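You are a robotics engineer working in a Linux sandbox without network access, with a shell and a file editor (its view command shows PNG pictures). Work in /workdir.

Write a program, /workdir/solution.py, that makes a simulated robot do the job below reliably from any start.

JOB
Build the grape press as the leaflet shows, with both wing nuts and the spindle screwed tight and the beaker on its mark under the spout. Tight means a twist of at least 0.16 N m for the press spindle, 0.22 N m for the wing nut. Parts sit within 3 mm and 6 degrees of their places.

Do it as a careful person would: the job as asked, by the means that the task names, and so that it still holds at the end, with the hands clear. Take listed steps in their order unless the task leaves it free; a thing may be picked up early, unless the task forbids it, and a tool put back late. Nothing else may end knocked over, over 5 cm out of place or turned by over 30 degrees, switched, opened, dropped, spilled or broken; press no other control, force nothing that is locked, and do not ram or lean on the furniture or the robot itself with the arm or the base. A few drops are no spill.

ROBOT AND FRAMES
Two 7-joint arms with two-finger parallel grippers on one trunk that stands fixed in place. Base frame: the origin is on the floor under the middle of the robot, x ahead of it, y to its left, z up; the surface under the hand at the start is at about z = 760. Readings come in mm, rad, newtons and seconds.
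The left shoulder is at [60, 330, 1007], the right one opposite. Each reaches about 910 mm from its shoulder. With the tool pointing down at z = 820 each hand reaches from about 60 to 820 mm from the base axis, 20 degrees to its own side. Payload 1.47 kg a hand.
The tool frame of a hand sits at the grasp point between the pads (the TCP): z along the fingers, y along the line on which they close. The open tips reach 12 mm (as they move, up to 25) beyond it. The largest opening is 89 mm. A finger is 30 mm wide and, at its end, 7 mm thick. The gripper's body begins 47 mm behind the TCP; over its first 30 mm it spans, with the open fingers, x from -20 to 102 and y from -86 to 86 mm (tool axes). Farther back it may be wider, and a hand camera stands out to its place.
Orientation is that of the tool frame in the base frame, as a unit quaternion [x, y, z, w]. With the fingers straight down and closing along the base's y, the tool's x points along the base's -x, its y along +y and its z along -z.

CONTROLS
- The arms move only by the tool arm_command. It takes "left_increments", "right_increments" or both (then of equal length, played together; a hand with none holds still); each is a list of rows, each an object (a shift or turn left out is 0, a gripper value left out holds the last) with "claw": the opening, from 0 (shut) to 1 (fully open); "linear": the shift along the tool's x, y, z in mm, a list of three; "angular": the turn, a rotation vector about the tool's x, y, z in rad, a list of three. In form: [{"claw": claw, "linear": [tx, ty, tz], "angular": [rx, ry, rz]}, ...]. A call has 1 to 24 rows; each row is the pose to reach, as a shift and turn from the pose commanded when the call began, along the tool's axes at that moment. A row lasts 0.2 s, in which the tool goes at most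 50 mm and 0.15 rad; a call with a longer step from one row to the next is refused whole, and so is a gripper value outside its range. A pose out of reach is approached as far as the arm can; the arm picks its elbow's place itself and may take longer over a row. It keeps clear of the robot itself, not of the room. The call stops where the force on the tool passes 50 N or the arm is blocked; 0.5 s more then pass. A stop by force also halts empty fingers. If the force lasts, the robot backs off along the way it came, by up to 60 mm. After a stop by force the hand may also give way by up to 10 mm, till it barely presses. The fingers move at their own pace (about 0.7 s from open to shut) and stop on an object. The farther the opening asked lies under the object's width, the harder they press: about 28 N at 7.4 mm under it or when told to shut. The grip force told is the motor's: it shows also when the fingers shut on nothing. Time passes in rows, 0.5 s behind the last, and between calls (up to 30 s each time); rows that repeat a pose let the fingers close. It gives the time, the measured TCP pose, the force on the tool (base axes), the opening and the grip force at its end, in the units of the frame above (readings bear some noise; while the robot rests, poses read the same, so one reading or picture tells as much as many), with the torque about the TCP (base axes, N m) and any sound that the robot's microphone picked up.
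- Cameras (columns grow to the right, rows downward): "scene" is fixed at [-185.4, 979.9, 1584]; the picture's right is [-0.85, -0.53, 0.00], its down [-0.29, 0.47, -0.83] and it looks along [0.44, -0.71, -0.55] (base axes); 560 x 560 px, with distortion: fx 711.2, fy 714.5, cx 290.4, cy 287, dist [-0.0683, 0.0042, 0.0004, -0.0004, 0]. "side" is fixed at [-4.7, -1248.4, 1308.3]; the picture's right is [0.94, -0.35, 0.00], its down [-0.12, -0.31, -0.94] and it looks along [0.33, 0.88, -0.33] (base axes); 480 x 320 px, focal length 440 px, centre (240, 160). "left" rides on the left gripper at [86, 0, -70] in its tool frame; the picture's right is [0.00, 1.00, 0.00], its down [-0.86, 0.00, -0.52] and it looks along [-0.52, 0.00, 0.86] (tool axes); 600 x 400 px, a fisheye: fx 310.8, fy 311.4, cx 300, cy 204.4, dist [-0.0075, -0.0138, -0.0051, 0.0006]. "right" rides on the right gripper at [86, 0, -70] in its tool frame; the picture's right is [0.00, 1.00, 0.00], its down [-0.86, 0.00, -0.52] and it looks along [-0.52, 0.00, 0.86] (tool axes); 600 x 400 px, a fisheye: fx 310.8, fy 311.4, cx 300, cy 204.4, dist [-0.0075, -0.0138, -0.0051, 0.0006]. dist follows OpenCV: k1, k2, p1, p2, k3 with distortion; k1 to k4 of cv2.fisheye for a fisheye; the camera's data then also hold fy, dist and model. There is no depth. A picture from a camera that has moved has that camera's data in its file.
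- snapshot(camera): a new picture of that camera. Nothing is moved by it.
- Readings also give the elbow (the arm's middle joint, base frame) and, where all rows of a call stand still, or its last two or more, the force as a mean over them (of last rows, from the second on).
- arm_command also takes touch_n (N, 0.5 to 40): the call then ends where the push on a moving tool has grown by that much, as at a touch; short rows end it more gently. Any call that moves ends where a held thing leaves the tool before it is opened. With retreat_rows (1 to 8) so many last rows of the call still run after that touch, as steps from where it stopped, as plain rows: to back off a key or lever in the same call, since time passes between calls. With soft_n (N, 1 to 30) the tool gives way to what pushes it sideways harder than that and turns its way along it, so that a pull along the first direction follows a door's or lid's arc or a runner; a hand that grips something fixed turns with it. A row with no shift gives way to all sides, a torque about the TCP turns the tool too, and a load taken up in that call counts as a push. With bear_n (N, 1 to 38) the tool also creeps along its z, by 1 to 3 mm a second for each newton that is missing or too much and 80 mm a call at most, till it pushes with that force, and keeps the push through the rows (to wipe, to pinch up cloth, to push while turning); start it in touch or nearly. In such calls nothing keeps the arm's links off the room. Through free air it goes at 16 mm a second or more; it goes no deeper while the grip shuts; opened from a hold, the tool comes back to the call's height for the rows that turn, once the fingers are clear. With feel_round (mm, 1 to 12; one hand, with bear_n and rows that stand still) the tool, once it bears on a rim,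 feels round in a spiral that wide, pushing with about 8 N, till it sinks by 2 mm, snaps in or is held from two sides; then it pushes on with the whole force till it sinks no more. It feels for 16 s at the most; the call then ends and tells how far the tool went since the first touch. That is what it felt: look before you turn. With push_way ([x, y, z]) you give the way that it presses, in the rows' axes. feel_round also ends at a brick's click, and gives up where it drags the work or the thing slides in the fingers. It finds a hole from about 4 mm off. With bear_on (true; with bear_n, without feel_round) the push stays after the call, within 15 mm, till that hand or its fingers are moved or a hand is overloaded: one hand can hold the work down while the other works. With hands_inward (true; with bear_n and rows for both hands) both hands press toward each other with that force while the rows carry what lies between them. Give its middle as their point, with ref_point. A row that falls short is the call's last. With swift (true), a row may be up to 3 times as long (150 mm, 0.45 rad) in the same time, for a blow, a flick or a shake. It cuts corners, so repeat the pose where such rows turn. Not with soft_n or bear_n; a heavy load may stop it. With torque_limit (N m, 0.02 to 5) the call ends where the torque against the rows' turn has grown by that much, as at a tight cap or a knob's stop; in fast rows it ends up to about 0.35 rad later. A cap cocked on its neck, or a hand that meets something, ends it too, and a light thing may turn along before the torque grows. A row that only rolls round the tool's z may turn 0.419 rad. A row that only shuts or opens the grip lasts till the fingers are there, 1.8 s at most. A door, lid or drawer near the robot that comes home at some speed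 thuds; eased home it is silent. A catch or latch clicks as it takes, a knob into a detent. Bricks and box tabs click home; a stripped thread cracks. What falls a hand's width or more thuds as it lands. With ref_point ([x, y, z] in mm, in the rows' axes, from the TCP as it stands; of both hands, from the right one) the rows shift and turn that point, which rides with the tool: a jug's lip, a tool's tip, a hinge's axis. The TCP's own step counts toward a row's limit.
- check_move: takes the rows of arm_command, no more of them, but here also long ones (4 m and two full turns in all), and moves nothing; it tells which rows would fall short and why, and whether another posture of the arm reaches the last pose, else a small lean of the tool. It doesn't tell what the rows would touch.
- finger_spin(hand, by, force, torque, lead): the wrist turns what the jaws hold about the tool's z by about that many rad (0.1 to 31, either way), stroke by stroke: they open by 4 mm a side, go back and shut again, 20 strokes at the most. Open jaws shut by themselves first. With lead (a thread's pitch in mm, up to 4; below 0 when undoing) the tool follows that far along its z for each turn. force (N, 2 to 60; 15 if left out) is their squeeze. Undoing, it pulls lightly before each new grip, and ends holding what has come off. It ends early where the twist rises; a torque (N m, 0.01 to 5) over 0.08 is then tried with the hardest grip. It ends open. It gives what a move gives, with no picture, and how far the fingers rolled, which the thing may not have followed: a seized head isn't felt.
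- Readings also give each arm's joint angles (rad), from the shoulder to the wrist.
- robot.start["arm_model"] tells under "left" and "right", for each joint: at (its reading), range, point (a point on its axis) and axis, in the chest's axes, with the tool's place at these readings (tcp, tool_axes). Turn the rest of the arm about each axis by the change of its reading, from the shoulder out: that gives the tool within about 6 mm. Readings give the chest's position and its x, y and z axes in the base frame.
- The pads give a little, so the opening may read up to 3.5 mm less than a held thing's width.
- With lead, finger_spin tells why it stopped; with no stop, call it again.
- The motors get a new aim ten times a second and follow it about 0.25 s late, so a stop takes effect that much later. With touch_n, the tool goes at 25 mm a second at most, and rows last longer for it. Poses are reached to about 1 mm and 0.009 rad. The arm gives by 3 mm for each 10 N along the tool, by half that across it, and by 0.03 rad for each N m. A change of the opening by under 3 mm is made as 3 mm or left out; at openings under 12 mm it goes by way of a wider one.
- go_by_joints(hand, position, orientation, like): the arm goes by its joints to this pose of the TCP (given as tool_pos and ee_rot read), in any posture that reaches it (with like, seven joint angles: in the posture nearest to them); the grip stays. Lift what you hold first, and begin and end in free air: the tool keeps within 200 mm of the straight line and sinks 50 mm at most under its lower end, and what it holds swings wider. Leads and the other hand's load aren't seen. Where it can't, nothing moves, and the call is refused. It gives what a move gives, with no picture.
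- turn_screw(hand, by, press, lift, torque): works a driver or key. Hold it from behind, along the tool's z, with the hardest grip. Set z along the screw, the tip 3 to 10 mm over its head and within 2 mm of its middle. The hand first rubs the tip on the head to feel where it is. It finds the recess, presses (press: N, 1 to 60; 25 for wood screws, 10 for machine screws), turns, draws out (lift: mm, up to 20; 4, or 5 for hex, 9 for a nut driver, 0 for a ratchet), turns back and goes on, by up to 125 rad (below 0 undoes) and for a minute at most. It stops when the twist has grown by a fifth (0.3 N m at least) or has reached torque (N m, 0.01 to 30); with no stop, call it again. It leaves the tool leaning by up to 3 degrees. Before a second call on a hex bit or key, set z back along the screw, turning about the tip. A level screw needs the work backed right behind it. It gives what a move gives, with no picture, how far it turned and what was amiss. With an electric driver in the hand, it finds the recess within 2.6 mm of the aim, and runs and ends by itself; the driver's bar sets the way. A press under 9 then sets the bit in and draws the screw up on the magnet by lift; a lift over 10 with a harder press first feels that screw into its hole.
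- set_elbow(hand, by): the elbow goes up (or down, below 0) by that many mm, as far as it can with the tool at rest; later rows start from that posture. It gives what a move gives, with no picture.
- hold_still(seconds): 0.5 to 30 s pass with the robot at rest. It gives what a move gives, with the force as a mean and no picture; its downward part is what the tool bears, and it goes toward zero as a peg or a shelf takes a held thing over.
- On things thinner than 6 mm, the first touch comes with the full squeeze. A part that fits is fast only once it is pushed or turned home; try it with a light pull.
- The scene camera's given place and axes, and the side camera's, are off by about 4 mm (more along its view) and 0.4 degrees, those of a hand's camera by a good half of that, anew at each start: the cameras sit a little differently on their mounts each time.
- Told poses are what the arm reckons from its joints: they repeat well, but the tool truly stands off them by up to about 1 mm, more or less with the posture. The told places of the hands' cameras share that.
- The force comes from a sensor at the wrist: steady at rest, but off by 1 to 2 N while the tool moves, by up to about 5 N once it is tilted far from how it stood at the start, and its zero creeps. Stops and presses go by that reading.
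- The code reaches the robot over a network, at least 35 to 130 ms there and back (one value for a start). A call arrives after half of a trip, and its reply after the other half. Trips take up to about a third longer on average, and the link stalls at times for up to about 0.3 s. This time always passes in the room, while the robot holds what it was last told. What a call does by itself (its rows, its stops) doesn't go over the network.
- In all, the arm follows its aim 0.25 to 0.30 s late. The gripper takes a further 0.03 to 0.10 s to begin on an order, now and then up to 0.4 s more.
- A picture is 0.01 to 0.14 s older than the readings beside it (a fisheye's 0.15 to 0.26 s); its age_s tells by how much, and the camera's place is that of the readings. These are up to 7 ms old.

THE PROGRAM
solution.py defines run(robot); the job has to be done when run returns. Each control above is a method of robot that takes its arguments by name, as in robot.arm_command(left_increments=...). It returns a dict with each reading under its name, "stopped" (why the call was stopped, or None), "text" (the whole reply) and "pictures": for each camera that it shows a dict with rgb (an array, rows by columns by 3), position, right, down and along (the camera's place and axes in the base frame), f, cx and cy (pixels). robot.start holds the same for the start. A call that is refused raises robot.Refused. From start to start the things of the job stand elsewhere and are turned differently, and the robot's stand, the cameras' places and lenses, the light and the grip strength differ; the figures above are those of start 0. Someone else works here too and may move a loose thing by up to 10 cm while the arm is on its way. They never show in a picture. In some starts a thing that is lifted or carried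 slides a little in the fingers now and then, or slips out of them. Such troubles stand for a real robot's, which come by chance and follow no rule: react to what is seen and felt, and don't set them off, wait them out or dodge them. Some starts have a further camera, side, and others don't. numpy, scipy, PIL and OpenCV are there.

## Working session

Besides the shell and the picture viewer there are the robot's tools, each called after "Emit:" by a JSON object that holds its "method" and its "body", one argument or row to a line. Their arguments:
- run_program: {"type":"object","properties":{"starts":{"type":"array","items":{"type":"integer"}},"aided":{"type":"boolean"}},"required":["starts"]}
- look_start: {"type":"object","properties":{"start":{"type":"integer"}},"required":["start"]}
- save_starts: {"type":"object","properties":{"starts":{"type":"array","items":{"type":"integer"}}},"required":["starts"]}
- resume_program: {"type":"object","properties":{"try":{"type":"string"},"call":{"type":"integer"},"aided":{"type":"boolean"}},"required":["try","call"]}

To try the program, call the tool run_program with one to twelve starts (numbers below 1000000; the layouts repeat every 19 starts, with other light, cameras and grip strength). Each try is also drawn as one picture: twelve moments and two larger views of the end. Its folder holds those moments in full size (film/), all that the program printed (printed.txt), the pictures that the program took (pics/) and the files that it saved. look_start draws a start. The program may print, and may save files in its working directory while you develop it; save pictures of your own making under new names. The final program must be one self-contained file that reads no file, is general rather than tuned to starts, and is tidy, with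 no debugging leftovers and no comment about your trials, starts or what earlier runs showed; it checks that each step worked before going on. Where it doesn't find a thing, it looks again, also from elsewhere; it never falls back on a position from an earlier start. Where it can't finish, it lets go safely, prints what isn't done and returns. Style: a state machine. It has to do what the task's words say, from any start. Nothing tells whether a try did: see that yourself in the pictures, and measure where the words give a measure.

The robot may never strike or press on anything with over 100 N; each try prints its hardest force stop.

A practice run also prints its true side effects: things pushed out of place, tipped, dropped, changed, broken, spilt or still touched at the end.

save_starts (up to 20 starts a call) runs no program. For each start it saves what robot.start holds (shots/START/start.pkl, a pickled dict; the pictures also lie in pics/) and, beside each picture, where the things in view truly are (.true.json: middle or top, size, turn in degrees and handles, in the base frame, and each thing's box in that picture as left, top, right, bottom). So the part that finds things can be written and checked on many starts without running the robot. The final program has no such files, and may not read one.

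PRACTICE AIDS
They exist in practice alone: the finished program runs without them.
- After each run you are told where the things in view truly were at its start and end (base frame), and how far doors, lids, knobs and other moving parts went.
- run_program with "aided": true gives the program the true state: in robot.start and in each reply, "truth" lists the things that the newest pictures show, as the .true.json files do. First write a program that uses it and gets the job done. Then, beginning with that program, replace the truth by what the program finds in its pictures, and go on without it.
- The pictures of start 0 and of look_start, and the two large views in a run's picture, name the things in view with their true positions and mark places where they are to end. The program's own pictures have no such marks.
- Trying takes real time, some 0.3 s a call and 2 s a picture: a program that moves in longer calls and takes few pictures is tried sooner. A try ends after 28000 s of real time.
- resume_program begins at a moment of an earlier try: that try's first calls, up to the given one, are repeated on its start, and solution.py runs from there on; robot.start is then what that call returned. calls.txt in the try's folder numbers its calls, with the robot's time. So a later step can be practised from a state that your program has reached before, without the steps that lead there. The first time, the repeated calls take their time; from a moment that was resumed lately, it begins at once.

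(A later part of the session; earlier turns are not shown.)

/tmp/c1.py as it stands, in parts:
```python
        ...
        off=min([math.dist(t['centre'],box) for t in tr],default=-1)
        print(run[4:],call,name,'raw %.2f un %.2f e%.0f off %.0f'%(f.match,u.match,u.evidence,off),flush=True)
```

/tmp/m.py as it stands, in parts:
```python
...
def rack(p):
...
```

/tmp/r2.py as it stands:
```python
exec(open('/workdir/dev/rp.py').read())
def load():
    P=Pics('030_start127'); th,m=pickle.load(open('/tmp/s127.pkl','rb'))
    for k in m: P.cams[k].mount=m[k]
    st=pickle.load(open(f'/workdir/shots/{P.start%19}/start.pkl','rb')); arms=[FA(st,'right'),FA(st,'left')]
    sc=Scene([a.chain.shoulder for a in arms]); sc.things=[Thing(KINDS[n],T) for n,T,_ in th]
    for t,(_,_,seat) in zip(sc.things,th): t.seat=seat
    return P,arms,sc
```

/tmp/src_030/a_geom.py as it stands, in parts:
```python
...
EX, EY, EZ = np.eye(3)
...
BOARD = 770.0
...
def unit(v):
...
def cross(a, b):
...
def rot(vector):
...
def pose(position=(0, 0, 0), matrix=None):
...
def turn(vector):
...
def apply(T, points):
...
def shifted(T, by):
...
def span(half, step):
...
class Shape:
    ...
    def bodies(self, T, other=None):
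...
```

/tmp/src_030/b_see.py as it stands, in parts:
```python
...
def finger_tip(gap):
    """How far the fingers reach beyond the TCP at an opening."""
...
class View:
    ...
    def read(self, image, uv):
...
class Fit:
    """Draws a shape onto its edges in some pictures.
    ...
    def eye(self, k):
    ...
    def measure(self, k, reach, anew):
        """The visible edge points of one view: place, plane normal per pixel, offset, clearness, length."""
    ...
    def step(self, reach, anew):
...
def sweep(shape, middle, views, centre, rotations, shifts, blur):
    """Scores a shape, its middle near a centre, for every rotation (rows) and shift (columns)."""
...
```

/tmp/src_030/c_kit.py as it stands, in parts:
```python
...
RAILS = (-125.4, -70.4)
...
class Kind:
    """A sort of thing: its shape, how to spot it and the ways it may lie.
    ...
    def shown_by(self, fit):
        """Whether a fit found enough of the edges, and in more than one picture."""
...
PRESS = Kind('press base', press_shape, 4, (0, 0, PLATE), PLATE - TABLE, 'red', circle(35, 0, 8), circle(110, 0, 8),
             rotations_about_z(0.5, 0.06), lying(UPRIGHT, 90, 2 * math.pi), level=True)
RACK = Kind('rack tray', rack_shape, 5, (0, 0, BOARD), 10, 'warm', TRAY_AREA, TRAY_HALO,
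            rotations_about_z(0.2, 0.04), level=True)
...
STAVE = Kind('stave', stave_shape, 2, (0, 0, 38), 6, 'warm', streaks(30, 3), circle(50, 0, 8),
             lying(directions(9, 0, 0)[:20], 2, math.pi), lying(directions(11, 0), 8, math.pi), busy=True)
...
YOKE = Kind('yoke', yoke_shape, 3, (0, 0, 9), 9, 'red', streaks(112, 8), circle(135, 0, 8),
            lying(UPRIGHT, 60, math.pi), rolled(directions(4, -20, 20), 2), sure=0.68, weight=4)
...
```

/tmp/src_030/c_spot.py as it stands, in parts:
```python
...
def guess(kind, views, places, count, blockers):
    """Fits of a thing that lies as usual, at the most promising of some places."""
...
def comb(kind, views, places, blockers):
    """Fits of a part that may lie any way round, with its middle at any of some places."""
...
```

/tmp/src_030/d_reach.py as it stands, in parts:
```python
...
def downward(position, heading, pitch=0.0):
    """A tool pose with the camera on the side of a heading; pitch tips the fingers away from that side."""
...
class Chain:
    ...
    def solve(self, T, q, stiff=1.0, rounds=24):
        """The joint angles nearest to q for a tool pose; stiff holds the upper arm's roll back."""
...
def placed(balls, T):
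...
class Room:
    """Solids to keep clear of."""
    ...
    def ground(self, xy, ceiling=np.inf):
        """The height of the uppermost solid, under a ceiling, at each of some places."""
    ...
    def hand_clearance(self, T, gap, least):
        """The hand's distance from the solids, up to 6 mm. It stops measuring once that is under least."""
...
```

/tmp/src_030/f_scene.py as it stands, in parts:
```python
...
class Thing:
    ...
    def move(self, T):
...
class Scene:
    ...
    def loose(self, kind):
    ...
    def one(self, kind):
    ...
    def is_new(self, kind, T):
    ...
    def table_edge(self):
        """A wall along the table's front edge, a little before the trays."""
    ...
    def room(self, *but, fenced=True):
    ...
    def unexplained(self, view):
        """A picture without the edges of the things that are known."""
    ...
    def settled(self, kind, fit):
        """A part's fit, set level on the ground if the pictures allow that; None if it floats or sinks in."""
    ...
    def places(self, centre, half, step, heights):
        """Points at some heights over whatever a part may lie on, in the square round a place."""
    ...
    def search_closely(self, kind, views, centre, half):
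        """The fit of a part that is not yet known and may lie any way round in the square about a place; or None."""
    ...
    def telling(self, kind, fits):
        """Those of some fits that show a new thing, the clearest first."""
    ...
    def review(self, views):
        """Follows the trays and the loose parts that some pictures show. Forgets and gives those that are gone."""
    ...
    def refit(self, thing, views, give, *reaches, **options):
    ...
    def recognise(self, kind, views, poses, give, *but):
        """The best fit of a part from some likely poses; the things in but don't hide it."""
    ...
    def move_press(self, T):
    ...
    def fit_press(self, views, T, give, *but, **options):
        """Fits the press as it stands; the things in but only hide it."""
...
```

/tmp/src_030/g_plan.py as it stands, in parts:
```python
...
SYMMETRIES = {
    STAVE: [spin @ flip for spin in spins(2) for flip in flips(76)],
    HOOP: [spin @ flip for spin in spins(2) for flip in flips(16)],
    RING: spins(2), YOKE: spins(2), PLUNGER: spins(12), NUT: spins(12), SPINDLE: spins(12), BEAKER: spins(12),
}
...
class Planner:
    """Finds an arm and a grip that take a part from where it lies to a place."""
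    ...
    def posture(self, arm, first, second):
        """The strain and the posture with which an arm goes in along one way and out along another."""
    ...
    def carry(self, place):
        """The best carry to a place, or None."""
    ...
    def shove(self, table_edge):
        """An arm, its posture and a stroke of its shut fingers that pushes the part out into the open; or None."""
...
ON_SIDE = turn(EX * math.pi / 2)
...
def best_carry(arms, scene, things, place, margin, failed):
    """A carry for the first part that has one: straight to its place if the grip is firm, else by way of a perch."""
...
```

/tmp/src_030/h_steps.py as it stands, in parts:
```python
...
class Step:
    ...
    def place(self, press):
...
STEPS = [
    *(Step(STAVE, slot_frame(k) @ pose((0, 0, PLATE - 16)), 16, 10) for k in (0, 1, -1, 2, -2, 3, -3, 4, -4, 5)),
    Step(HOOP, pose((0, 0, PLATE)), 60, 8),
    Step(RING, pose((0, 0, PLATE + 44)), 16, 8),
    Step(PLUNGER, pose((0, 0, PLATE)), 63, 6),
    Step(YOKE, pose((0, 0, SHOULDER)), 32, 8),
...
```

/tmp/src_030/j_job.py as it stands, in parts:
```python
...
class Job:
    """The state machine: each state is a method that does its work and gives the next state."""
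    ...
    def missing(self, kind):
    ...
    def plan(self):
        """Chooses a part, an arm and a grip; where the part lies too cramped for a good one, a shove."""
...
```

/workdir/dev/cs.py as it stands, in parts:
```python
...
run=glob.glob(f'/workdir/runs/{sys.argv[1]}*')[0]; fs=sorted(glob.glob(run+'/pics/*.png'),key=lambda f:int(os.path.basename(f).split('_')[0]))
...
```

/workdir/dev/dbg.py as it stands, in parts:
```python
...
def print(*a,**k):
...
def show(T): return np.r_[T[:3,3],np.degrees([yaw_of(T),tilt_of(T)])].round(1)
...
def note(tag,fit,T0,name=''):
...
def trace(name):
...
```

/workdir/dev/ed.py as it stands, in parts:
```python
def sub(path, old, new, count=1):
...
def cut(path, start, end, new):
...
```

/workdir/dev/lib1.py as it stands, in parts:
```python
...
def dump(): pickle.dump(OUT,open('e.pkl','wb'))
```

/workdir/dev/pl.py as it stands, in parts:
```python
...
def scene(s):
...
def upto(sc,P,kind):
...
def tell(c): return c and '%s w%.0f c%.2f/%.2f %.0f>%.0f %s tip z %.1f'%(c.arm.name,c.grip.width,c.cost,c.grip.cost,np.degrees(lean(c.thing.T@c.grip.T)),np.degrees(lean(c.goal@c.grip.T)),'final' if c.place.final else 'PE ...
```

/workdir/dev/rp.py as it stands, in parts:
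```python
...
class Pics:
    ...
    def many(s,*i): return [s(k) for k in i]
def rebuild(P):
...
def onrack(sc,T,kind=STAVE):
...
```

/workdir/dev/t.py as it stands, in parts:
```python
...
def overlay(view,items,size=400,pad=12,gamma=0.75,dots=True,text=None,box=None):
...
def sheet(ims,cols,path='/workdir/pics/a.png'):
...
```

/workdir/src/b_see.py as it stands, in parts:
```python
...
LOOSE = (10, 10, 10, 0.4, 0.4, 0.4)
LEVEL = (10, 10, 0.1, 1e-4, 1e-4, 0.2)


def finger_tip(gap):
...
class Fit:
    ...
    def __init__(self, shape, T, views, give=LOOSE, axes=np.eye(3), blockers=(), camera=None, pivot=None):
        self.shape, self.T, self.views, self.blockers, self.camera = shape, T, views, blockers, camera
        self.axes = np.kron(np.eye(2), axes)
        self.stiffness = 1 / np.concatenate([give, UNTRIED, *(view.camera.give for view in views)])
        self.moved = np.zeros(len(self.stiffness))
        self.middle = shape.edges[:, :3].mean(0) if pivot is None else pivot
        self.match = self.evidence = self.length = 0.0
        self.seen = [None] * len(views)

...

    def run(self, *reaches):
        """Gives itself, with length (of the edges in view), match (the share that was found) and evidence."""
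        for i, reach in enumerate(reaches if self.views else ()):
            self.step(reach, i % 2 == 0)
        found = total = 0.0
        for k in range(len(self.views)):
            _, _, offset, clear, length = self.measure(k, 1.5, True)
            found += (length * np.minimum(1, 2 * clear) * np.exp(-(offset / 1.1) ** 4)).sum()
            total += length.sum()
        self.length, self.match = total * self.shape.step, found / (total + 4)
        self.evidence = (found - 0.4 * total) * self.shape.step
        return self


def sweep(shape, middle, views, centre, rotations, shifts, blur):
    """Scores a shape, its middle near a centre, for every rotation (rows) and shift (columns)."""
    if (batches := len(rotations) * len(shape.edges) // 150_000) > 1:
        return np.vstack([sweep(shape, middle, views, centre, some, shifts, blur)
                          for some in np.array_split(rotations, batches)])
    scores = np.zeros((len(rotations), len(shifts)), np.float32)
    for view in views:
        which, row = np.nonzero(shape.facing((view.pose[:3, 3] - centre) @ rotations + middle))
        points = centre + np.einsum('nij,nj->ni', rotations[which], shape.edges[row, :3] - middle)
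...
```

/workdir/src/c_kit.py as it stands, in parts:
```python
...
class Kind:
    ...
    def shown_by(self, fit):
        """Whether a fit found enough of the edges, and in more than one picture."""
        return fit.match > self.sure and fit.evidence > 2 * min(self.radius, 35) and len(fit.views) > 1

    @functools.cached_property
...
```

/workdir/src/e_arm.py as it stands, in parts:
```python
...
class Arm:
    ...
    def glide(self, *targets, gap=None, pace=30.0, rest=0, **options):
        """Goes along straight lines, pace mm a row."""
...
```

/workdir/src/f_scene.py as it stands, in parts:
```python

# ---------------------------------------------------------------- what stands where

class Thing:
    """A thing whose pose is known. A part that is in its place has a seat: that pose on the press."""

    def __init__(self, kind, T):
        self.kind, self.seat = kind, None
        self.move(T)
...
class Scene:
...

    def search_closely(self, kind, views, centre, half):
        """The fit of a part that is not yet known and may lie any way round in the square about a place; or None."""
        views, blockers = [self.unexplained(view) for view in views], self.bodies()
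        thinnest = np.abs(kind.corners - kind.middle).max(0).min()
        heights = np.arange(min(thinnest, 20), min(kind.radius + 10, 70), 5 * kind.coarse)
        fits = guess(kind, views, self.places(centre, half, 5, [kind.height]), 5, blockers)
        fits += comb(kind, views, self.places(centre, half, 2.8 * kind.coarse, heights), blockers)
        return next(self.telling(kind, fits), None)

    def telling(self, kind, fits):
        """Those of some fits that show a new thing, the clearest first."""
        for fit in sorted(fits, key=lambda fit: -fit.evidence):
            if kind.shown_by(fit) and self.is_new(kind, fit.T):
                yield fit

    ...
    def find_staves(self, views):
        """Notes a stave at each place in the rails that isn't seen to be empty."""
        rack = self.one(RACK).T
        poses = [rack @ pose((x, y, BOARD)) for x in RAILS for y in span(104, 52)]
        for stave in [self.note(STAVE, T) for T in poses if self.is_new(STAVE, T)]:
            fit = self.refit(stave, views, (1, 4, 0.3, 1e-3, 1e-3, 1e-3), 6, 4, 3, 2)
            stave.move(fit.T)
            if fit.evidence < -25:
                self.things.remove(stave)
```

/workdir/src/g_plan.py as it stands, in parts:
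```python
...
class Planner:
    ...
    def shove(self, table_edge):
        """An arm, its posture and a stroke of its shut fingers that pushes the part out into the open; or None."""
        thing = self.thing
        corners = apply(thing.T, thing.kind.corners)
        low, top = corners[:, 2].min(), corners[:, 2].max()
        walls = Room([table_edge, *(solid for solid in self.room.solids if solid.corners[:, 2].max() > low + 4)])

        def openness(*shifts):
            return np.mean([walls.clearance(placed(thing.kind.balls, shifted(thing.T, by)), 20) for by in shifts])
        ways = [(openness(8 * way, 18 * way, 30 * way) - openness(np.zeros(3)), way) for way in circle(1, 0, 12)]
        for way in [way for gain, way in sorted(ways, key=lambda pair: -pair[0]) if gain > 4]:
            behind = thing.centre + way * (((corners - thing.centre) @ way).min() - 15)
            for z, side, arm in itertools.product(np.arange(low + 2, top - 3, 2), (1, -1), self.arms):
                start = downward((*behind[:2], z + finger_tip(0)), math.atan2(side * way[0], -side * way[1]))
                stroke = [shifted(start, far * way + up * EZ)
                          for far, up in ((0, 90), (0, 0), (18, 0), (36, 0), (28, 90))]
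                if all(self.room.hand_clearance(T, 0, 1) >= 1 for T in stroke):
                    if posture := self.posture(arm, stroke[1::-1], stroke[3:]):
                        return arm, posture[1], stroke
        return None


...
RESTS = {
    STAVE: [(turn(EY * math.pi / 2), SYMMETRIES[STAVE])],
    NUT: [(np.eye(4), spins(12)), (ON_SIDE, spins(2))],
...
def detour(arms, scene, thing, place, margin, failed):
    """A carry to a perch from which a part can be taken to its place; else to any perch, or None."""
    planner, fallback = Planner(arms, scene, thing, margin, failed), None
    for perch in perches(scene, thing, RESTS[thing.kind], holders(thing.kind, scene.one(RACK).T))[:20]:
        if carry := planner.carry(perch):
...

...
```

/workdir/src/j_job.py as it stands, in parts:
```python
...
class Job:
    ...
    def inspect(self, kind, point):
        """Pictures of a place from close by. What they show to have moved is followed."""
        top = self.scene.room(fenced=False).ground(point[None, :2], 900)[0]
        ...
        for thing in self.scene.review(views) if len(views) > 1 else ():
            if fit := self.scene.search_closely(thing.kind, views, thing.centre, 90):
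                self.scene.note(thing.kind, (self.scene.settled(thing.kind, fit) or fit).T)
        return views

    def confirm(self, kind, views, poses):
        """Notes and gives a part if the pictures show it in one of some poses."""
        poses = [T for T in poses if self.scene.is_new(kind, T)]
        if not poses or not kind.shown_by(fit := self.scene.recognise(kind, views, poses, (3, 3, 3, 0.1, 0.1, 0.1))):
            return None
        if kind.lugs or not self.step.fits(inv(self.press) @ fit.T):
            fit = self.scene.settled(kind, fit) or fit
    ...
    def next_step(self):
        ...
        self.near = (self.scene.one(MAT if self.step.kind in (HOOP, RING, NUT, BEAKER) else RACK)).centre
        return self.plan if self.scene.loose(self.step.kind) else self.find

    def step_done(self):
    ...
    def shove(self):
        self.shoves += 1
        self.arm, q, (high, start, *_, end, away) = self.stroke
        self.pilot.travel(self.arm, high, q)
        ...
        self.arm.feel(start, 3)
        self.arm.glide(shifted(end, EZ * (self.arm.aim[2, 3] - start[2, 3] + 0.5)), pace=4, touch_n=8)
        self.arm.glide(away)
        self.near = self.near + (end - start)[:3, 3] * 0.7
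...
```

```bash
cd /workdir; cat > /tmp/e1.py <<'EOF'
exec(open('/workdir/dev/ed.py').read())
sub('j_','''            if fit := self.scene.search_closely(thing.kind, views, thing.centre, 90):
                self.scene.note(thing.kind, (self.scene.settled(thing.kind, fit) or fit).T)
        return views
''','''            fit = self.scene.search_closely(thing.kind, views, thing.centre, 90)
            self.scene.note(thing.kind, (self.scene.settled(thing.kind, fit) or fit).T if fit else thing.T)
        return views
''')
sub('j_','''        """Pictures of a place from close by. What they show to have moved is followed."""''',
'''        """Pictures of a place from close by. What they show in a new place nearby is followed there."""''')
sub('j_','''        """Notes and gives a part if the pictures show it in one of some poses."""
        poses = [T for T in poses if self.scene.is_new(kind, T)]
        if not poses or not kind.shown_by(fit := self.scene.recognise(kind, views, poses, (3, 3, 3, 0.1, 0.1, 0.1))):
            return None
''','''        """Notes and gives a part if the pictures show it in one of some poses, and not just by other things' edges."""
        poses, give = [T for T in poses if self.scene.is_new(kind, T)], (3, 3, 3, 0.1, 0.1, 0.1)
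        fit = poses and self.scene.recognise(kind, [self.scene.unexplained(view) for view in views], poses, give)
        if not fit or fit.match < 0.48 or not kind.shown_by(fit := self.scene.recognise(kind, views, [fit.T], give)):
            return None
''')
sub('j_','''        return self.plan if self.scene.loose(self.step.kind) else self.find
''','''        return self.find if self.missing(self.step.kind) > 0 else self.plan
''')
sub('f_','''        fits += comb(kind, views, self.places(centre, half, 2.8 * kind.coarse, heights), blockers)
        return next(self.telling(kind, fits), None)
''','''        fits += comb(kind, views, self.places(centre, half, 2.8 * kind.coarse, heights), blockers)
        if kind is STAVE:
            fits += [Fit(kind.shape, T, views, (1, 3, 0.5, 0.01, 0.01, 0.01), blockers=blockers).run(4, 3, 2)
                     for T in self.one(RACK).T @ TIPPED if math.dist(apply(T, kind.middle), centre) < half]
        return next(self.telling(kind, fits), None)
''')
sub('f_','''# ---------------------------------------------------------------- what stands where

''','''# ---------------------------------------------------------------- what stands where

# The poses on the rack of a stave that has tipped over in its rail.
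TIPPED = np.array([pose((x, y + 38, BOARD + 14), rot(EX * math.pi / 2)) for x in RAILS for y in span(119, 7)])


''')
sub('g_','''        """An arm, its posture and a stroke of its shut fingers that pushes the part out into the open; or None."""''',
'''        """An arm, its posture, a stroke of its shut fingers that brings the part out into the open, and their push.

        They push it from behind or else, bearing on its flat top, drag it along. None if they can do neither.
        """''')
sub('g_','''        for way in [way for gain, way in sorted(ways, key=lambda pair: -pair[0]) if gain > 4]:
            behind = thing.centre + way * (((corners - thing.centre) @ way).min() - 15)
            for z, side, arm in itertools.product(np.arange(low + 2, top - 3, 2), (1, -1), self.arms):
                start = downward((*behind[:2], z + finger_tip(0)), math.atan2(side * way[0], -side * way[1]))
                stroke = [shifted(start, far * way + up * EZ)
                          for far, up in ((0, 90), (0, 0), (18, 0), (36, 0), (28, 90))]
                if all(self.room.hand_clearance(T, 0, 1) >= 1 for T in stroke):
                    if posture := self.posture(arm, stroke[1::-1], stroke[3:]):
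                        return arm, posture[1], stroke
        return None
''','''        ways = [way for gain, way in sorted(ways, key=lambda pair: -pair[0]) if gain > 4]
        starts = [(way, ((corners - thing.centre) @ way).min() - 15, z, 36, None)
                  for way in ways for z in np.arange(low + 2, top - 3, 2)]
        if top - low < 32 and Room(thing.bodies).ground(thing.centre[None, :2])[0] > top - 2:
            starts += [(way, 0, top, 22, 8) for way in ways]
        for (way, back, z, length, bear), side, arm in itertools.product(starts, (1, -1), self.arms):
            heading = math.atan2(side * way[0], -side * way[1])
            start = downward((*(thing.centre + back * way)[:2], z + finger_tip(0)), heading)
            stroke = [shifted(start, share * length * way + up * EZ)
                      for share, up in ((0, 90), (0, 0), (0.5, 0), (1, 0), (1 if bear else 0.8, 90))]
            if all(self.room.hand_clearance(T, 0, 1) >= 1 for T in stroke):
                if posture := self.posture(arm, stroke[1::-1], stroke[3:]):
                    return arm, posture[1], stroke, bear
        return None
''')
sub('j_','''        self.arm, q, (high, start, *_, end, away) = self.stroke''','''        self.arm, q, (high, start, *_, end, away), bear = self.stroke''')
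sub('j_','''        self.arm.glide(shifted(end, EZ * (self.arm.aim[2, 3] - start[2, 3] + 0.5)), pace=4, touch_n=8)
''','''        push = {'bear_n': bear} if bear else {'touch_n': 8}
        self.arm.glide(shifted(end, EZ * (self.arm.aim[2, 3] - start[2, 3] + 0.5)), pace=4, **push)
''')
EOF
python3 /tmp/e1.py; cat dev/ed.py; grep -n "^def apply" -A4 src/a_geom.py; grep -n "^def span" -A4 src/a_geom.py; cat runs/030_start130/printed.txt | head -5; python3 dev/cs.py 030_start130 | cut -c1-1200
```

```text
def sub(path, old, new, count=1):
    path=path if '/' in path else next(__import__('pathlib').Path('/workdir/src').glob(path+'*.py'))
    s=open(path).read()
    assert old in s, (path, old[:70])
    open(path,'w').write(s.replace(old,new,count))
def cut(path, start, end, new):
    path=next(__import__('pathlib').Path('/workdir/src').glob(path+'*.py'))
    s=open(path).read(); i=s.index(start); j=s.index(end,i) if end else len(s)
    open(path,'w').write(s[:i]+new+s[j:])
66:def apply(T, points):
67-    return np.asarray(points, float) @ T[:3, :3].T + T[:3, 3]
68-
69-
70-def shifted(T, by):
111:def span(half, step):
112-    return np.arange(-int(half / step), int(half / step) + 1) * step
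113-
114-
115-def circle(radius, z=0.0, n=24, phase=0.0):
yoke, transport: the right arm was stopped on its way
yoke, plan: no grip fits in
yoke, plan: no grip fits in
yoke, plan: no grip fits in
yoke, plan: no grip fits in
128 007_right 011_right 019_left 023_left 026_left 030_left 038_right 042_right 045_right 049_right 052_right 056_right 060_right 064_right 067_right 071_right 077_left 081_left 085_left 088_left 097_right 106_right 117_right 123_right 132_right 141_right 146_right 156_right 165_right 171_right 179_right 187_right 193_right 203_right 212_right 217_right 227_right 235_right 240_right 251_right 259_right 264_right 272_right 281_right 285_right 295_right 303_right 311_left 320_left 331_left 334_left 337_left 345_right 355_right 363_right 372_left 380_left 388_left 393_left 396_left 399_left 405_right 416_right 424_right 431_left 440_left 449_left 457_right 468_right 471_right 474_right 478_right 481_right 484_right 497_right 500_right 503_right 517_right 520_right 523_right 526_right 530_right 533_right 536_right 539_right 543_right 546_right 549_right 552_right 555_right 559_right 562_right 565_right 568_right 571_right 575_right 578_right 581_right 584_right 587_right 590_right 594_right 597_right 600_right 603_right 606_right 609_right 613_right 616_right 619_right 622_right 625_right 628_right 631_right 634_right 638_right 641_right 644_right 647_right 651_right 654_right 657_righ
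```

```bash
cd /workdir; cat > /tmp/r5.py <<'EOF'
exec(open('/workdir/dev/rp.py').read())
P=Pics('030_start130'); arms,sc=rebuild(P); pr=sc.one(PRESS).T
step=upto(sc,pr,YOKE); y=sc.one(YOKE); near=y.centre; sc.things.remove(y)
for t in sc.things: print(t.kind.name,t.centre.round(0),t.seat is not None,end='; ')
v=P.many(69,70,71); print([os.path.basename(P.fs[i]) for i in (68,69,70,71)])
sc.move_press(sc.fit_press(v,pr,2).T)
f=sc.search_closely(YOKE,v,near,140); f=sc.settled(YOKE,f); y=sc.note(YOKE,f.T); print(f.match,onrack(sc,f.T,YOKE))
pickle.dump(([(t.kind.name,t.T,t.seat) for t in sc.things],{k:c.mount for k,c in P.cams.items()}),open('/tmp/s130.pkl','wb'))
t0=time.time(); print(tell(best_carry(arms,sc,[y],step.place(pr),0.3,[])),time.time()-t0)
s=Planner(arms,sc,y,0.3).shove(sc.table_edge()); print(s and (s[0].name,[show(T) for T in s[2]],s[3]))
y.move(shifted(y.T,(s[2][3]-s[2][1])[:3,3])); print(tell(best_carry(arms,sc,[y],step.place(pr),0.3,[])))
sheet([overlay(x,[(YOKE.shape,f.T)],600) for x in v],3)
EOF
OPENBLAS_NUM_THREADS=1 timeout -s INT 550 python3 /tmp/r5.py &
cat > /tmp/r6.py <<'EOF'
exec(open('/tmp/r2.py').read())
P,arms,sc=load(); got=None
for idx in ((67,68,69),(70,71,72),(73,74,75),(76,77,78),(79,80,81),(82,83,84),(86,87,88),(90,91,92),(93,94,95)):
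    v=P.many(*idx); sc.review(v); rack=sc.one(RACK).T; t0=time.time()
    f=sc.search_closely(STAVE,v,apply(rack,(-50,-20,BOARD)),140); print(idx,f and (round(f.match,2),round(f.evidence),onrack(sc,f.T)),round(time.time()-t0),flush=True)
    if f and not got: got=f
g=sc.settled(STAVE,got); print(onrack(sc,g.T)); th=sc.note(STAVE,g.T)
print(tell(best_carry(arms,sc,[th],STEPS[9].place(sc.one(PRESS).T),0.3,[])))
EOF
OPENBLAS_NUM_THREADS=1 timeout -s INT 550 python3 /tmp/r6.py; wait
```

```text
(67, 68, 69) (0.62, 115, (array([-126. ,  -49.1,  784.4]), array([-0., -1.,  0.]), array([ 1., -0., -0.]))) 19
(70, 71, 72) None 18
press base [447. -23. 834.] False; leaflet [661.  -6. 891.] False; mat tray [ 402. -311.  770.] False; top ring [447. -23. 888.] True; lower hoop [447. -23. 842.] True; beaker [ 495. -470.  778.] False; wing nut [ 413. -401.  781.] False; wing nut [ 336. -407.  781.] False; rack tray [402. 266. 770.] False; stave [503. -20. 856.] True; stave [491.  12. 856.] True; stave [494. -54. 856.] True; stave [462.  31. 856.] True; stave [468. -76. 856.] True; stave [427.  29. 856.] True; stave [433. -78. 856.] True; stave [400.   7. 856.] True; stave [404. -59. 856.] True; stave [391. -27. 856.] True; plunger [447. -23. 879.] True; spindle [502. 162. 797.] False; ['468_right.png', '471_right.png', '474_right.png', '478_right.png']
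0.9482448038776315 (array([-37.4, -76. , 779. ]), array([-0.,  0.,  1.]), array([ 1.  , -0.07,  0.  ]))
None 9.968820571899414
('right', [array([307.6 ,  82.35, 887.62, 150.  , 180.  ]), array([307.6 ,  82.35, 797.62, 150.  , 180.  ]), array([316.6 ,  97.94, 797.62, 150.  , 180.  ]), array([325.6 , 113.53, 797.62, 150.  , 180.  ]), array([322.  , 107.3 , 887.62, 150.  , 180.  ])], None)
right w30 c0.28/0.23 0>0 final tip z 774.9
(73, 74, 75) None 19
(76, 77, 78) (0.61, 82, (array([-126.5,  -49.7,  783.9]), array([-0.  , -1.  ,  0.01]), array([ 1., -0., -0.]))) 20
(79, 80, 81) None 21
(82, 83, 84) (0.61, 85, (array([-126.4,  -49.7,  783.9]), array([-0.  , -1.  ,  0.01]), array([ 1., -0., -0.]))) 20
(86, 87, 88) None 19
(90, 91, 92) (0.64, 97, (array([  62.2, -159. ,  778.3]), array([-0.99,  0.14,  0.1 ]), array([-0.01, -0.67,  0.74]))) 23
(93, 94, 95) (0.7, 139, (array([ -45. , -151.2,  782.7]), array([-1.  ,  0.06,  0.04]), array([-0.  , -0.62,  0.78]))) 21
(array([-126.8,  -49.2,  784.1]), array([-0.01, -1.  ,  0.  ]), array([ 1.  , -0.01, -0.05]))
None
```

View /workdir/pics/a.png

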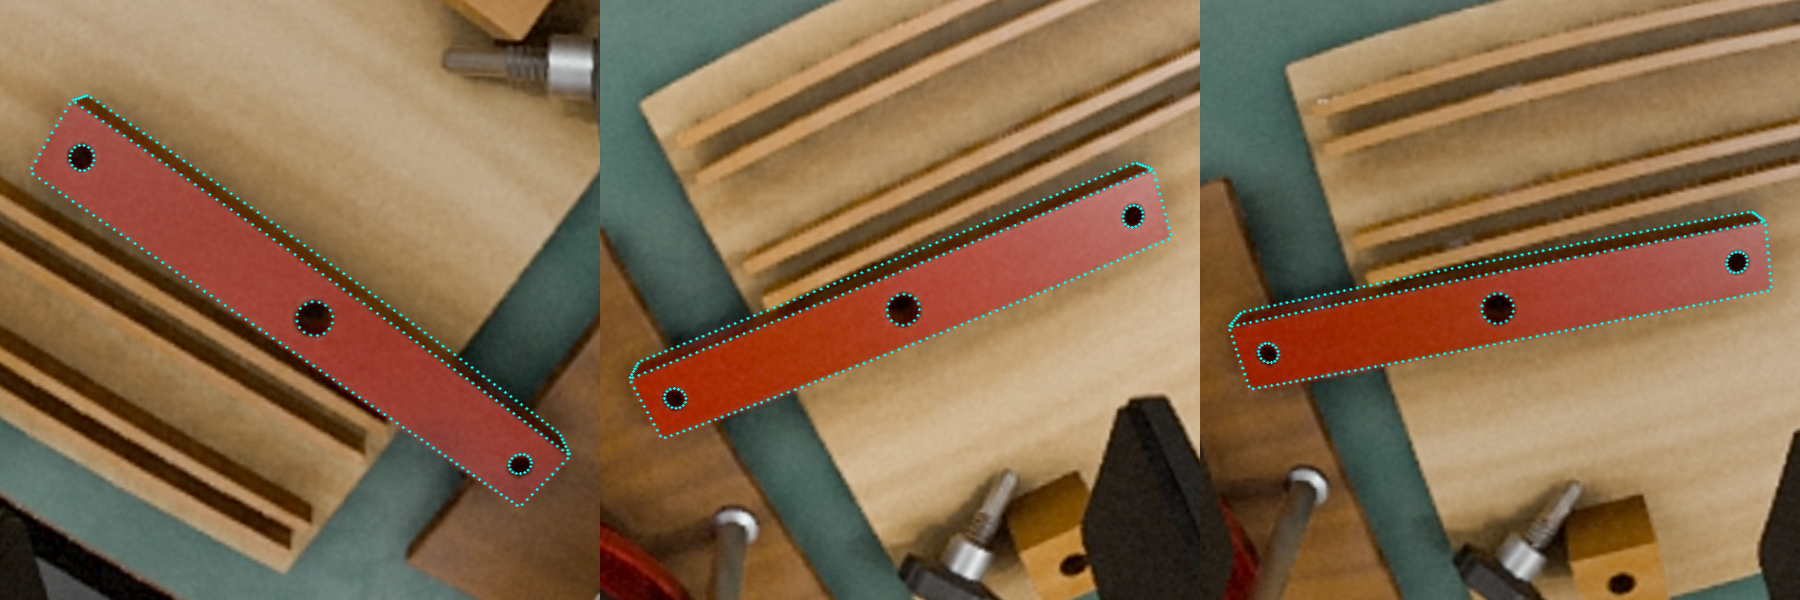

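```bash
cd /workdir; cat > /tmp/e2.py <<'EOF'
exec(open('/workdir/dev/ed.py').read())
sub('g_','''        starts = [(way, ((corners - thing.centre) @ way).min() - 15, z, 36, None)
                  for way in ways for z in np.arange(low + 2, top - 3, 2)]
''','''        points = placed(thing.kind.balls, thing.T)[:, :3] - thing.centre
        starts = [(way, (points @ way)[np.abs(points @ np.cross(EZ, way)) < 18].min() - 15, z, 36, None)
                  for way in ways for z in np.arange(low + 2, top - 3, 2)]
''')
cut('b_','''    def run(self, *reaches):''','''def sweep(''','''    def run(self, *reaches):
        """Gives itself, with length (of the edges in view), match (the share that was found) and evidence.

        weakest is the share found of those edges that hold the shape in the direction in which it is held least.
        """
        for i, reach in enumerate(reaches if self.views else ()):
            self.step(reach, i % 2 == 0)
        found, total = np.zeros((3, 3)), np.zeros((3, 3))
        for k in range(len(self.views)):
            _, normal, offset, clear, length = self.measure(k, 1.5, True)
            holds = np.einsum('n,ni,nj->nij', length, unit(normal), unit(normal))
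            found += np.tensordot(np.minimum(1, 2 * clear) * np.exp(-(offset / 1.1) ** 4), holds, 1)
            total += holds.sum(0)
        self.weakest = np.linalg.eigvals(np.linalg.solve(total + np.eye(3), found)).real.min()
        found, total = found.trace(), total.trace()
        self.length, self.match = total * self.shape.step, found / (total + 4)
        self.evidence = (found - 0.4 * total) * self.shape.step
        return self


''')
sub('b_','self.match = self.evidence = self.length = 0.0','self.match = self.weakest = self.evidence = self.length = 0.0')
EOF
python3 /tmp/e2.py; grep -n "^def unit" -A4 src/a_geom.py
sed -i "s/'raw %.2f un %.2f e%.0f off %.0f'%(f.match,u.match,u.evidence,off)/'raw %.2f un %.2f e%.0f weak %.2f %.2f off %.0f'%(f.match,u.match,u.evidence,f.weakest,u.weakest,off)/" /tmp/c1.py
OPENBLAS_NUM_THREADS=1 timeout -s INT 560 python3 /tmp/c1.py > /tmp/c1.txt &
cat > /tmp/r6.py <<'EOF'
exec(open('/tmp/r2.py').read())
P,arms,sc=load(); got=None
for idx in ((67,68,69),(70,71,72),(73,74,75),(76,77,78),(79,80,81),(82,83,84),(86,87,88),(90,91,92),(93,94,95)):
    v=P.many(*idx); sc.review(v); rack=sc.one(RACK).T; t0=time.time(); print(idx)
    views=[sc.unexplained(x) for x in v]; blockers=sc.bodies(); kind=STAVE; centre=apply(rack,(-50,-20,BOARD))
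    heights=np.arange(4.5,51,5*kind.coarse)
    fits=guess(kind,views,sc.places(centre,140,5,[kind.height]),5,blockers)+comb(kind,views,sc.places(centre,140,2.8*kind.coarse,heights),blockers)
    fits+=[Fit(kind.shape, T, views, (1, 3, 0.5, 0.01, 0.01, 0.01), blockers=blockers).run(4, 3, 2) for T in rack@TIPPED]
    tr=lambda f:math.dist(onrack(sc,f.T)[0],(-126,-50,784))<4
    for f in sorted(filter(tr,fits),key=lambda f:-f.evidence)[:1]+sorted([f for f in fits if not tr(f)],key=lambda f:-f.evidence)[:2]+sorted([f for f in fits if not tr(f) and f.evidence>20],key=lambda f:-f.weakest)[:1]:
        g=Fit(kind.shape,f.T,[x for x,y in zip(v,views) if y in f.views],(1,1,1,.02,.02,.02),blockers=blockers).run(2)
        print('   ','TRUE ' if tr(f) else 'false','%.2f e%.0f w%.2f | raw %.2f w%.2f'%(f.match,f.evidence,f.weakest,g.match,g.weakest),onrack(sc,f.T)[0],flush=True)
EOF
OPENBLAS_NUM_THREADS=1 timeout -s INT 550 python3 /tmp/r6.py; wait;  awk '{for(i=1;i<=NF;i++) if($i=="weak") print $(i+2),$0}' /tmp/c1.txt | sort -n | head -24 | cut -d' ' -f2-
```

```text
24:def unit(v):
25-    v = np.asarray(v, float)
26-    return v / (np.linalg.norm(v, axis=-1, keepdims=True) + 1e-12)
27-
28-
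(67, 68, 69)
    TRUE  0.62 e115 w0.24 | raw 0.69 w0.23 [-126.   -49.1  784.4]
    false 0.55 e54 w0.02 | raw 0.55 w0.02 [-179.5   13.8  798.1]
    false 0.50 e46 w0.05 | raw 0.50 w0.10 [-175.1  -31.8  786.4]
    false 0.48 e39 w0.06 | raw 0.47 w0.05 [-175.2  -37.5  786.4]
(70, 71, 72)
    TRUE  0.50 e40 w0.34 | raw 0.62 w0.34 [-126.2  -49.1  784.3]
    false 0.52 e60 w0.04 | raw 0.55 w0.04 [ 10.5 -48.9 775.5]
    false 0.48 e52 w0.06 | raw 0.48 w0.06 [-192.9 -120.5  784.8]
    false 0.48 e52 w0.06 | raw 0.48 w0.06 [-192.9 -120.4  784.8]
(73, 74, 75)
    TRUE  0.53 e45 w0.39 | raw 0.66 w0.41 [-126.3  -49.4  784. ]
    false 0.44 e34 w0.02 | raw 0.43 w0.04 [-191.1  101.6  790.7]
    false 0.42 e14 w0.03 | raw 0.50 w0.03 [-110.7   75.2  795.6]
    false 0.44 e34 w0.02 | raw 0.43 w0.04 [-191.1  101.6  790.7]
(76, 77, 78)
    TRUE  0.61 e82 w0.42 | raw 0.70 w0.46 [-126.5  -49.7  783.9]
    false 0.50 e20 w0.07 | raw 0.48 w0.06 [ 13.  -56.7 762.2]
    false 0.43 e18 w0.09 | raw 0.44 w0.11 [ 75.  -68.2 779.7]
(79, 80, 81)
    TRUE  0.50 e33 w0.31 | raw 0.70 w0.43 [-126.3  -49.2  784.1]
    false 0.43 e29 w0.02 | raw 0.42 w0.03 [-189.4   16.4  792.5]
    false 0.46 e23 w0.07 | raw 0.57 w0.08 [-69.8 -75.4 783.6]
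    false 0.46 e23 w0.07 | raw 0.57 w0.08 [-69.8 -75.4 783.6]
(82, 83, 84)
    TRUE  0.61 e85 w0.36 | raw 0.70 w0.40 [-126.4  -49.7  783.9]
    false 0.45 e23 w0.14 | raw 0.59 w0.14 [-126.3  -45.2  783.9]
    false 0.41 e11 w0.02 | raw 0.41 w0.02 [-186.9   79.2  801.6]
    false 0.45 e23 w0.14 | raw 0.59 w0.14 [-126.3  -45.2  783.9]
(86, 87, 88)
    TRUE  0.51 e38 w0.32 | raw 0.68 w0.40 [-126.2  -49.3  784.2]
    false 0.54 e71 w0.06 | raw 0.47 w0.06 [  17.2 -164.8  773.1]
    false 0.51 e57 w0.04 | raw 0.54 w0.06 [  14.3 -157.8  779.5]
    false 0.54 e71 w0.06 | raw 0.47 w0.06 [  17.2 -164.8  773.1]
(90, 91, 92)
    TRUE  0.53 e47 w0.34 | raw 0.66 w0.39 [-126.4  -49.3  784.2]
    false 0.64 e97 w0.01 | raw 0.49 w0.01 [  62.2 -159.   778.3]
    false 0.59 e81 w0.06 | raw 0.54 w0.07 [  60.6 -144.6  791.4]
    false 0.59 e81 w0.06 | raw 0.54 w0.07 [  60.6 -144.6  791.4]
(93, 94, 95)
    TRUE  0.48 e23 w0.22 | raw 0.52 w0.31 [-126.   -49.2  784.2]
    false 0.70 e139 w0.03 | raw 0.38 w0.02 [ -45.  -151.2  782.7]
    false 0.74 e132 w0.04 | raw 0.55 w0.05 [ -21.9 -170.   767. ]
    false 0.50 e33 w0.16 | raw 0.58 w0.18 [-69.2  89.1 784.1]
start81 307 stave raw 0.56 un 0.55 e86 weak 0.03 0.02 off 98
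start81 320 stave raw 0.65 un 0.68 e74 weak 0.29 0.19 off 5
start87 512 lower hoop raw 0.62 un 0.60 e215 weak 0.40 0.31 off 0
start85 1116 spindle raw 0.56 un 0.56 e102 weak 0.45 0.44 off -1
start96 418 wing nut raw 0.52 un 0.55 e93 weak 0.42 0.44 off -1
start80 146 stave raw 0.79 un 0.78 e238 weak 0.44 0.45 off 1
start85 103 stave raw 0.71 un 0.72 e273 weak 0.45 0.45 off 1
start85 269 stave raw 0.60 un 0.55 e78 weak 0.51 0.45 off 0
start85 1125 spindle raw 0.57 un 0.56 e94 weak 0.50 0.50 off -1
start95 654 wing nut raw 0.62 un 0.61 e122 weak 0.50 0.50 off -1
start70 694 plunger raw 0.67 un 0.64 e244 weak 0.57 0.51 off 2
start85 557 stave raw 0.64 un 0.62 e102 weak 0.53 0.51 off 0
start70 610 lower hoop raw 0.64 un 0.64 e910 weak 0.52 0.52 off 2
start82 363 stave raw 0.75 un 0.77 e302 weak 0.50 0.52 off 1
start85 327 stave raw 0.66 un 0.62 e82 weak 0.54 0.53 off 2
start85 765 wing nut raw 0.60 un 0.62 e131 weak 0.53 0.53 off -1
start86 157 stave raw 0.59 un 0.60 e115 weak 0.53 0.53 off 1
start82 254 stave raw 0.72 un 0.67 e113 weak 0.57 0.54 off 1
start95 622 wing nut raw 0.65 un 0.65 e153 weak 0.54 0.54 off -1
start116 302 lower hoop raw 0.67 un 0.67 e849 weak 0.55 0.55 off 3
start70 374 stave raw 0.80 un 0.80 e382 weak 0.55 0.55 off 1
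start70 526 stave raw 0.67 un 0.66 e146 weak 0.58 0.55 off 1
start85 520 stave raw 0.71 un 0.72 e332 weak 0.55 0.55 off 1
start86 892 wing nut raw 0.63 un 0.64 e131 weak 0.54 0.55 off -1
```

```bash
cd /workdir; cat > /tmp/e3.py <<'EOF'
exec(open('/workdir/dev/ed.py').read())
sub('j_','''        """Notes and gives a part if the pictures show it in one of some poses, and not just by other things' edges."""
        poses, give = [T for T in poses if self.scene.is_new(kind, T)], (3, 3, 3, 0.1, 0.1, 0.1)
        fit = poses and self.scene.recognise(kind, [self.scene.unexplained(view) for view in views], poses, give)
        if not fit or fit.match < 0.48 or not kind.shown_by(fit := self.scene.recognise(kind, views, [fit.T], give)):
            return None
''','''        """Notes and gives a part if the pictures show it in one of some poses."""
        poses = [T for T in poses if self.scene.is_new(kind, T)]
        if not poses or not kind.shown_by(fit := self.scene.recognise(kind, views, poses, (3, 3, 3, 0.1, 0.1, 0.1))):
            return None
''')
cut('f_','''    def search_closely(''','''    def telling(''','''    def search_closely(self, kind, views, centre, half):
        """The fit of a part that is not yet known and may lie any way round in the square about a place; or None."""
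        bare, blockers = [self.unexplained(view) for view in views], self.bodies()
        thinnest = np.abs(kind.corners - kind.middle).max(0).min()
        heights = np.arange(min(thinnest, 20), min(kind.radius + 10, 70), 5 * kind.coarse)
        fits = guess(kind, bare, self.places(centre, half, 5, [kind.height]), 5, blockers)
        fits += comb(kind, bare, self.places(centre, half, 2.8 * kind.coarse, heights), blockers)
        for T in self.one(RACK).T @ TIPPED if kind is STAVE else ():
            if math.dist(apply(T, kind.middle), centre) < half:
                fit = Fit(kind.shape, T, bare, IN_RAIL, blockers=blockers).run(4, 3, 2)
                fits += [Fit(kind.shape, fit.T, views, IN_RAIL, blockers=blockers).run(2)] if fit.weakest > 0.2 else []
        return next(self.telling(kind, fits), None)

''')
sub('b_','''LEVEL = (10, 10, 0.1, 1e-4, 1e-4, 0.2)
''','''LEVEL = (10, 10, 0.1, 1e-4, 1e-4, 0.2)
IN_RAIL = (1, 4, 0.3, 1e-3, 1e-3, 1e-3)
''')
sub('f_','''self.refit(stave, views, (1, 4, 0.3, 1e-3, 1e-3, 1e-3), 6, 4, 3, 2)''','''self.refit(stave, views, IN_RAIL, 6, 4, 3, 2)''')
sub('c_kit','''        """Whether a fit found enough of the edges, and in more than one picture."""
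        return fit.match > self.sure and fit.evidence > 2 * min(self.radius, 35) and len(fit.views) > 1
''','''        """Whether a fit found enough of the edges, in all directions and in more than one picture."""
        return (fit.match > self.sure and fit.weakest > 0.18 and fit.evidence > 2 * min(self.radius, 35)
                and len(fit.views) > 1)
''')
EOF
python3 /tmp/e3.py
cat > /tmp/r7.py <<'EOF'
exec(open('/workdir/dev/rp.py').read())
W={}
def sb(self,fit):
    ok=fit.match > self.sure and fit.evidence > 2 * min(self.radius, 35) and len(fit.views) > 1
    if ok: W.setdefault(self.name,[]).append(round(fit.weakest,2))
    return ok
Kind.shown_by=sb
for s in sys.argv[1:]:
    try: P=Pics(f'030_start{s}'); rebuild(P)
    except Exception as e: print(s,'skip',repr(e))
for k,v in W.items(): print(k,sorted(v)[:6])
EOF
OPENBLAS_NUM_THREADS=1 timeout -s INT 550 python3 /tmp/r7.py 119 120 121 122 123 124 > /tmp/o1.txt &
OPENBLAS_NUM_THREADS=1 timeout -s INT 550 python3 /tmp/r7.py 125 126 127 128 129 130; wait; cat /tmp/o1.txt
```

```text
126 skip AssertionError()
129 skip AttributeError("'NoneType' object has no attribute 'T'")
press base [0.42, 0.69, 0.69, 0.69, 0.72, 0.72]
leaflet [0.07, 0.1, 0.12, 0.12, 0.14, 0.21]
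mat tray [0.21, 0.63, 0.72, 0.74, 0.74]
top ring [0.76, 0.78, 0.79, 0.8, 0.8, 0.8]
lower hoop [0.47, 0.5, 0.52, 0.52, 0.55, 0.58]
beaker [0.37, 0.55, 0.56, 0.56, 0.56, 0.56]
wing nut [0.61, 0.61, 0.63, 0.63, 0.64, 0.65]
rack tray [0.62, 0.62, 0.66, 0.69, 0.71]
yoke [0.14, 0.2, 0.21, 0.21, 0.23, 0.81]
plunger [0.61, 0.62, 0.62, 0.62, 0.63, 0.67]
spindle [0.45, 0.48, 0.48, 0.5, 0.52, 0.54]
press base [0.35, 0.74, 0.74, 0.74, 0.74, 0.75]
leaflet [0.12, 0.13, 0.21, 0.21, 0.21, 0.25]
mat tray [0.61, 0.62, 0.64, 0.64, 0.66, 0.71]
top ring [0.76, 0.77, 0.79, 0.79, 0.8, 0.8]
lower hoop [0.48, 0.55, 0.57, 0.57, 0.59, 0.6]
beaker [0.44, 0.49, 0.5, 0.5, 0.5, 0.51]
wing nut [0.33, 0.49, 0.49, 0.5, 0.5, 0.51]
rack tray [0.27, 0.62, 0.65, 0.66, 0.67, 0.68]
yoke [0.18, 0.2, 0.2, 0.2, 0.2, 0.2]
plunger [0.68, 0.68, 0.69, 0.7, 0.7, 0.7]
spindle [0.31, 0.39, 0.42, 0.43, 0.46, 0.49]
```

```bash
cd /workdir; cat > /tmp/r7.py <<'EOF'
exec(open('/workdir/dev/rp.py').read())
W={}
def sb(self,fit): return fit.match > self.sure and fit.evidence > 2 * min(self.radius, 35) and len(fit.views) > 1
Kind.shown_by=sb
old=Scene.telling
def tl(self,kind,fits):
    for f in old(self,kind,fits):
        n=len(self.things); yield f
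        if len(self.things)>n: W.setdefault(kind.name,[]).append(round(f.weakest,2))
Scene.telling=tl
for s in sys.argv[1:]:
    try: P=Pics(f'030_start{s}'); rebuild(P)
    except Exception as e: print(s,'skip',repr(e))
for k,v in W.items(): print(k,sorted(v)[:6])
EOF
OPENBLAS_NUM_THREADS=1 timeout -s INT 550 python3 /tmp/r7.py 119 120 121 122 123 124 > /tmp/o1.txt &
OPENBLAS_NUM_THREADS=1 timeout -s INT 550 python3 /tmp/r7.py 125 127 128 130; wait; cat /tmp/o1.txt
```

```text
press base [0.69, 0.73, 0.76, 0.82]
leaflet [0.91, 0.93, 0.96, 0.96]
mat tray [0.63, 0.72, 0.74, 0.74]
top ring [0.89, 0.9, 0.91, 0.93]
lower hoop [0.52, 0.64, 0.67, 0.68]
beaker [0.56, 0.58, 0.6, 0.63]
wing nut [0.61, 0.63, 0.65, 0.66, 0.68, 0.68]
rack tray [0.62, 0.66, 0.69, 0.71]
yoke [0.9, 0.92, 0.94, 0.94]
plunger [0.63, 0.69, 0.79, 0.83]
spindle [0.56, 0.59, 0.66, 0.67]
press base [0.74, 0.74, 0.75, 0.76, 0.78, 0.8]
leaflet [0.3, 0.73, 0.78, 0.89, 0.93, 0.96]
mat tray [0.61, 0.62, 0.64, 0.64, 0.66, 0.71]
top ring [0.9, 0.9, 0.91, 0.91, 0.92, 0.92]
lower hoop [0.59, 0.66, 0.68, 0.71, 0.75, 0.75]
beaker [0.51, 0.61, 0.61, 0.65, 0.66, 0.66]
wing nut [0.5, 0.52, 0.61, 0.64, 0.64, 0.64]
rack tray [0.62, 0.65, 0.66, 0.67, 0.68, 0.7]
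yoke [0.86, 0.89, 0.9, 0.92, 0.93, 0.94]
plunger [0.7, 0.7, 0.74, 0.74, 0.75, 0.81]
spindle [0.5, 0.55, 0.57, 0.61, 0.62, 0.63]
```

```bash
cd /workdir; cat >> dev/rp.py <<'EOF'
def fakejob(arms,sc,k,thing):
    j=Job.__new__(Job); j.arms,j.scene,j.todo,j.thing=arms,sc,STEPS[k:],thing; j.bumped,j.failed,j.shoves,j.setbacks=False,[],0,0; return j
def playout(j,most=6):
    """plans and pretends that each move works"""
    out=[]
    for _ in range(most):
        try: r=j.plan()
        except Trouble as e: return out+['NONE']
        if r==j.shove:
            j.shoves+=1; s=j.stroke; way=(s[2][3]-s[2][1])[:3,3]; out.append('drag' if s[3] else 'shove')
            j.thing.move(shifted(j.thing.T,way*(1 if s[3] else 0.75)))
        else:
            out.append(tell(j.carry))
            if j.carry.place.final: return out
            j.thing.move(j.carry.goal)
    return out+['LOOP']
EOF
cat > /tmp/r8.py <<'EOF'
exec(open('/tmp/r2.py').read())
P,arms,sc=load(); rack=sc.one(RACK).T
for x,y in ((0,-50),(1,-90),(1,60),(0,100)):
    th=sc.note(STAVE,rack@pose((RAILS[x]-0.5,y+38,784),rot(EX*math.pi/2))); t0=time.time()
    print(x,y,playout(fakejob(arms,sc,9,th)),round(time.time()-t0),flush=True); sc.things.remove(th)
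EOF
OPENBLAS_NUM_THREADS=1 timeout -s INT 550 python3 /tmp/r8.py & OPENBLAS_NUM_THREADS=1 timeout -s INT 550 python3 /tmp/r5.py | tail -4; wait
```

```text
0.9482448038776248 (array([-37.4, -76. , 779. ]), array([-0.,  0.,  1.]), array([ 1.  , -0.07,  0.  ]))
None 9.71175241470337
('right', [array([368.67, 188.12, 901.62,  90.  , 180.  ]), array([368.67, 188.12, 811.62,  90.  , 180.  ]), array([379.67, 188.12, 811.62,  90.  , 180.  ]), array([390.67, 188.12, 811.62,  90.  , 180.  ]), array([390.67, 188.12, 901.62,  90.  , 180.  ])], 8)
right w30 c0.28/0.23 0>0 final tip z 774.9
0 -50 ['shove', 'right w76 c1.00/0.10 30>30 PERCH tip z 781.9', 'right w9 c1.44/0.41 45>45 PERCH tip z 783.3', 'right w9 c0.24/0.09 0>0 final tip z 818.4'] 100
1 -90 ['left w9 c2.49/0.85 15>75 PERCH tip z 788.3', 'right w9 c0.24/0.09 0>0 final tip z 818.4'] 7
1 60 ['right w69 c1.67/0.42 30>30 PERCH tip z 786.3', 'right w9 c1.44/0.41 45>45 PERCH tip z 783.3', 'right w9 c0.24/0.09 0>0 final tip z 818.4'] 52
0 100 ['right w69 c1.38/0.23 30>30 PERCH tip z 783.3', 'right w9 c1.44/0.41 45>45 PERCH tip z 783.3', 'right w9 c0.24/0.09 0>0 final tip z 818.4'] 48
```

```bash
cd /workdir; cat > /tmp/e4.py <<'EOF'
exec(open('/workdir/dev/ed.py').read())
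sub('g_','''    STAVE: [(turn(EY * math.pi / 2), SYMMETRIES[STAVE])],''','''    STAVE: [(turn(EY * math.pi / 2), SYMMETRIES[STAVE]), (ON_SIDE, SYMMETRIES[STAVE])],''')
sub('g_','''scene.one(RACK).T))[:20]:''','''scene.one(RACK).T)):''')
EOF
python3 /tmp/e4.py; OPENBLAS_NUM_THREADS=1 timeout -s INT 550 python3 /tmp/r8.py
```

```text
0 -50 ['right w76 c2.29/0.70 30>30 PERCH tip z 789.4', 'right w9 c1.44/0.41 45>45 PERCH tip z 783.3', 'right w9 c0.24/0.09 0>0 final tip z 818.4'] 104
1 -90 ['left w9 c2.49/0.85 15>75 PERCH tip z 788.3', 'right w9 c0.24/0.09 0>0 final tip z 818.4'] 8
1 60 ['right w76 c2.37/0.63 30>30 PERCH tip z 788.5', 'right w9 c1.52/0.48 30>60 PERCH tip z 783.1', 'right w9 c0.24/0.09 0>0 final tip z 818.4'] 92
0 100 ['right w9 c2.06/0.82 45>45 PERCH tip z 786.1', 'right w9 c1.44/0.41 45>45 PERCH tip z 783.3', 'right w9 c0.24/0.09 0>0 final tip z 818.4'] 102
```

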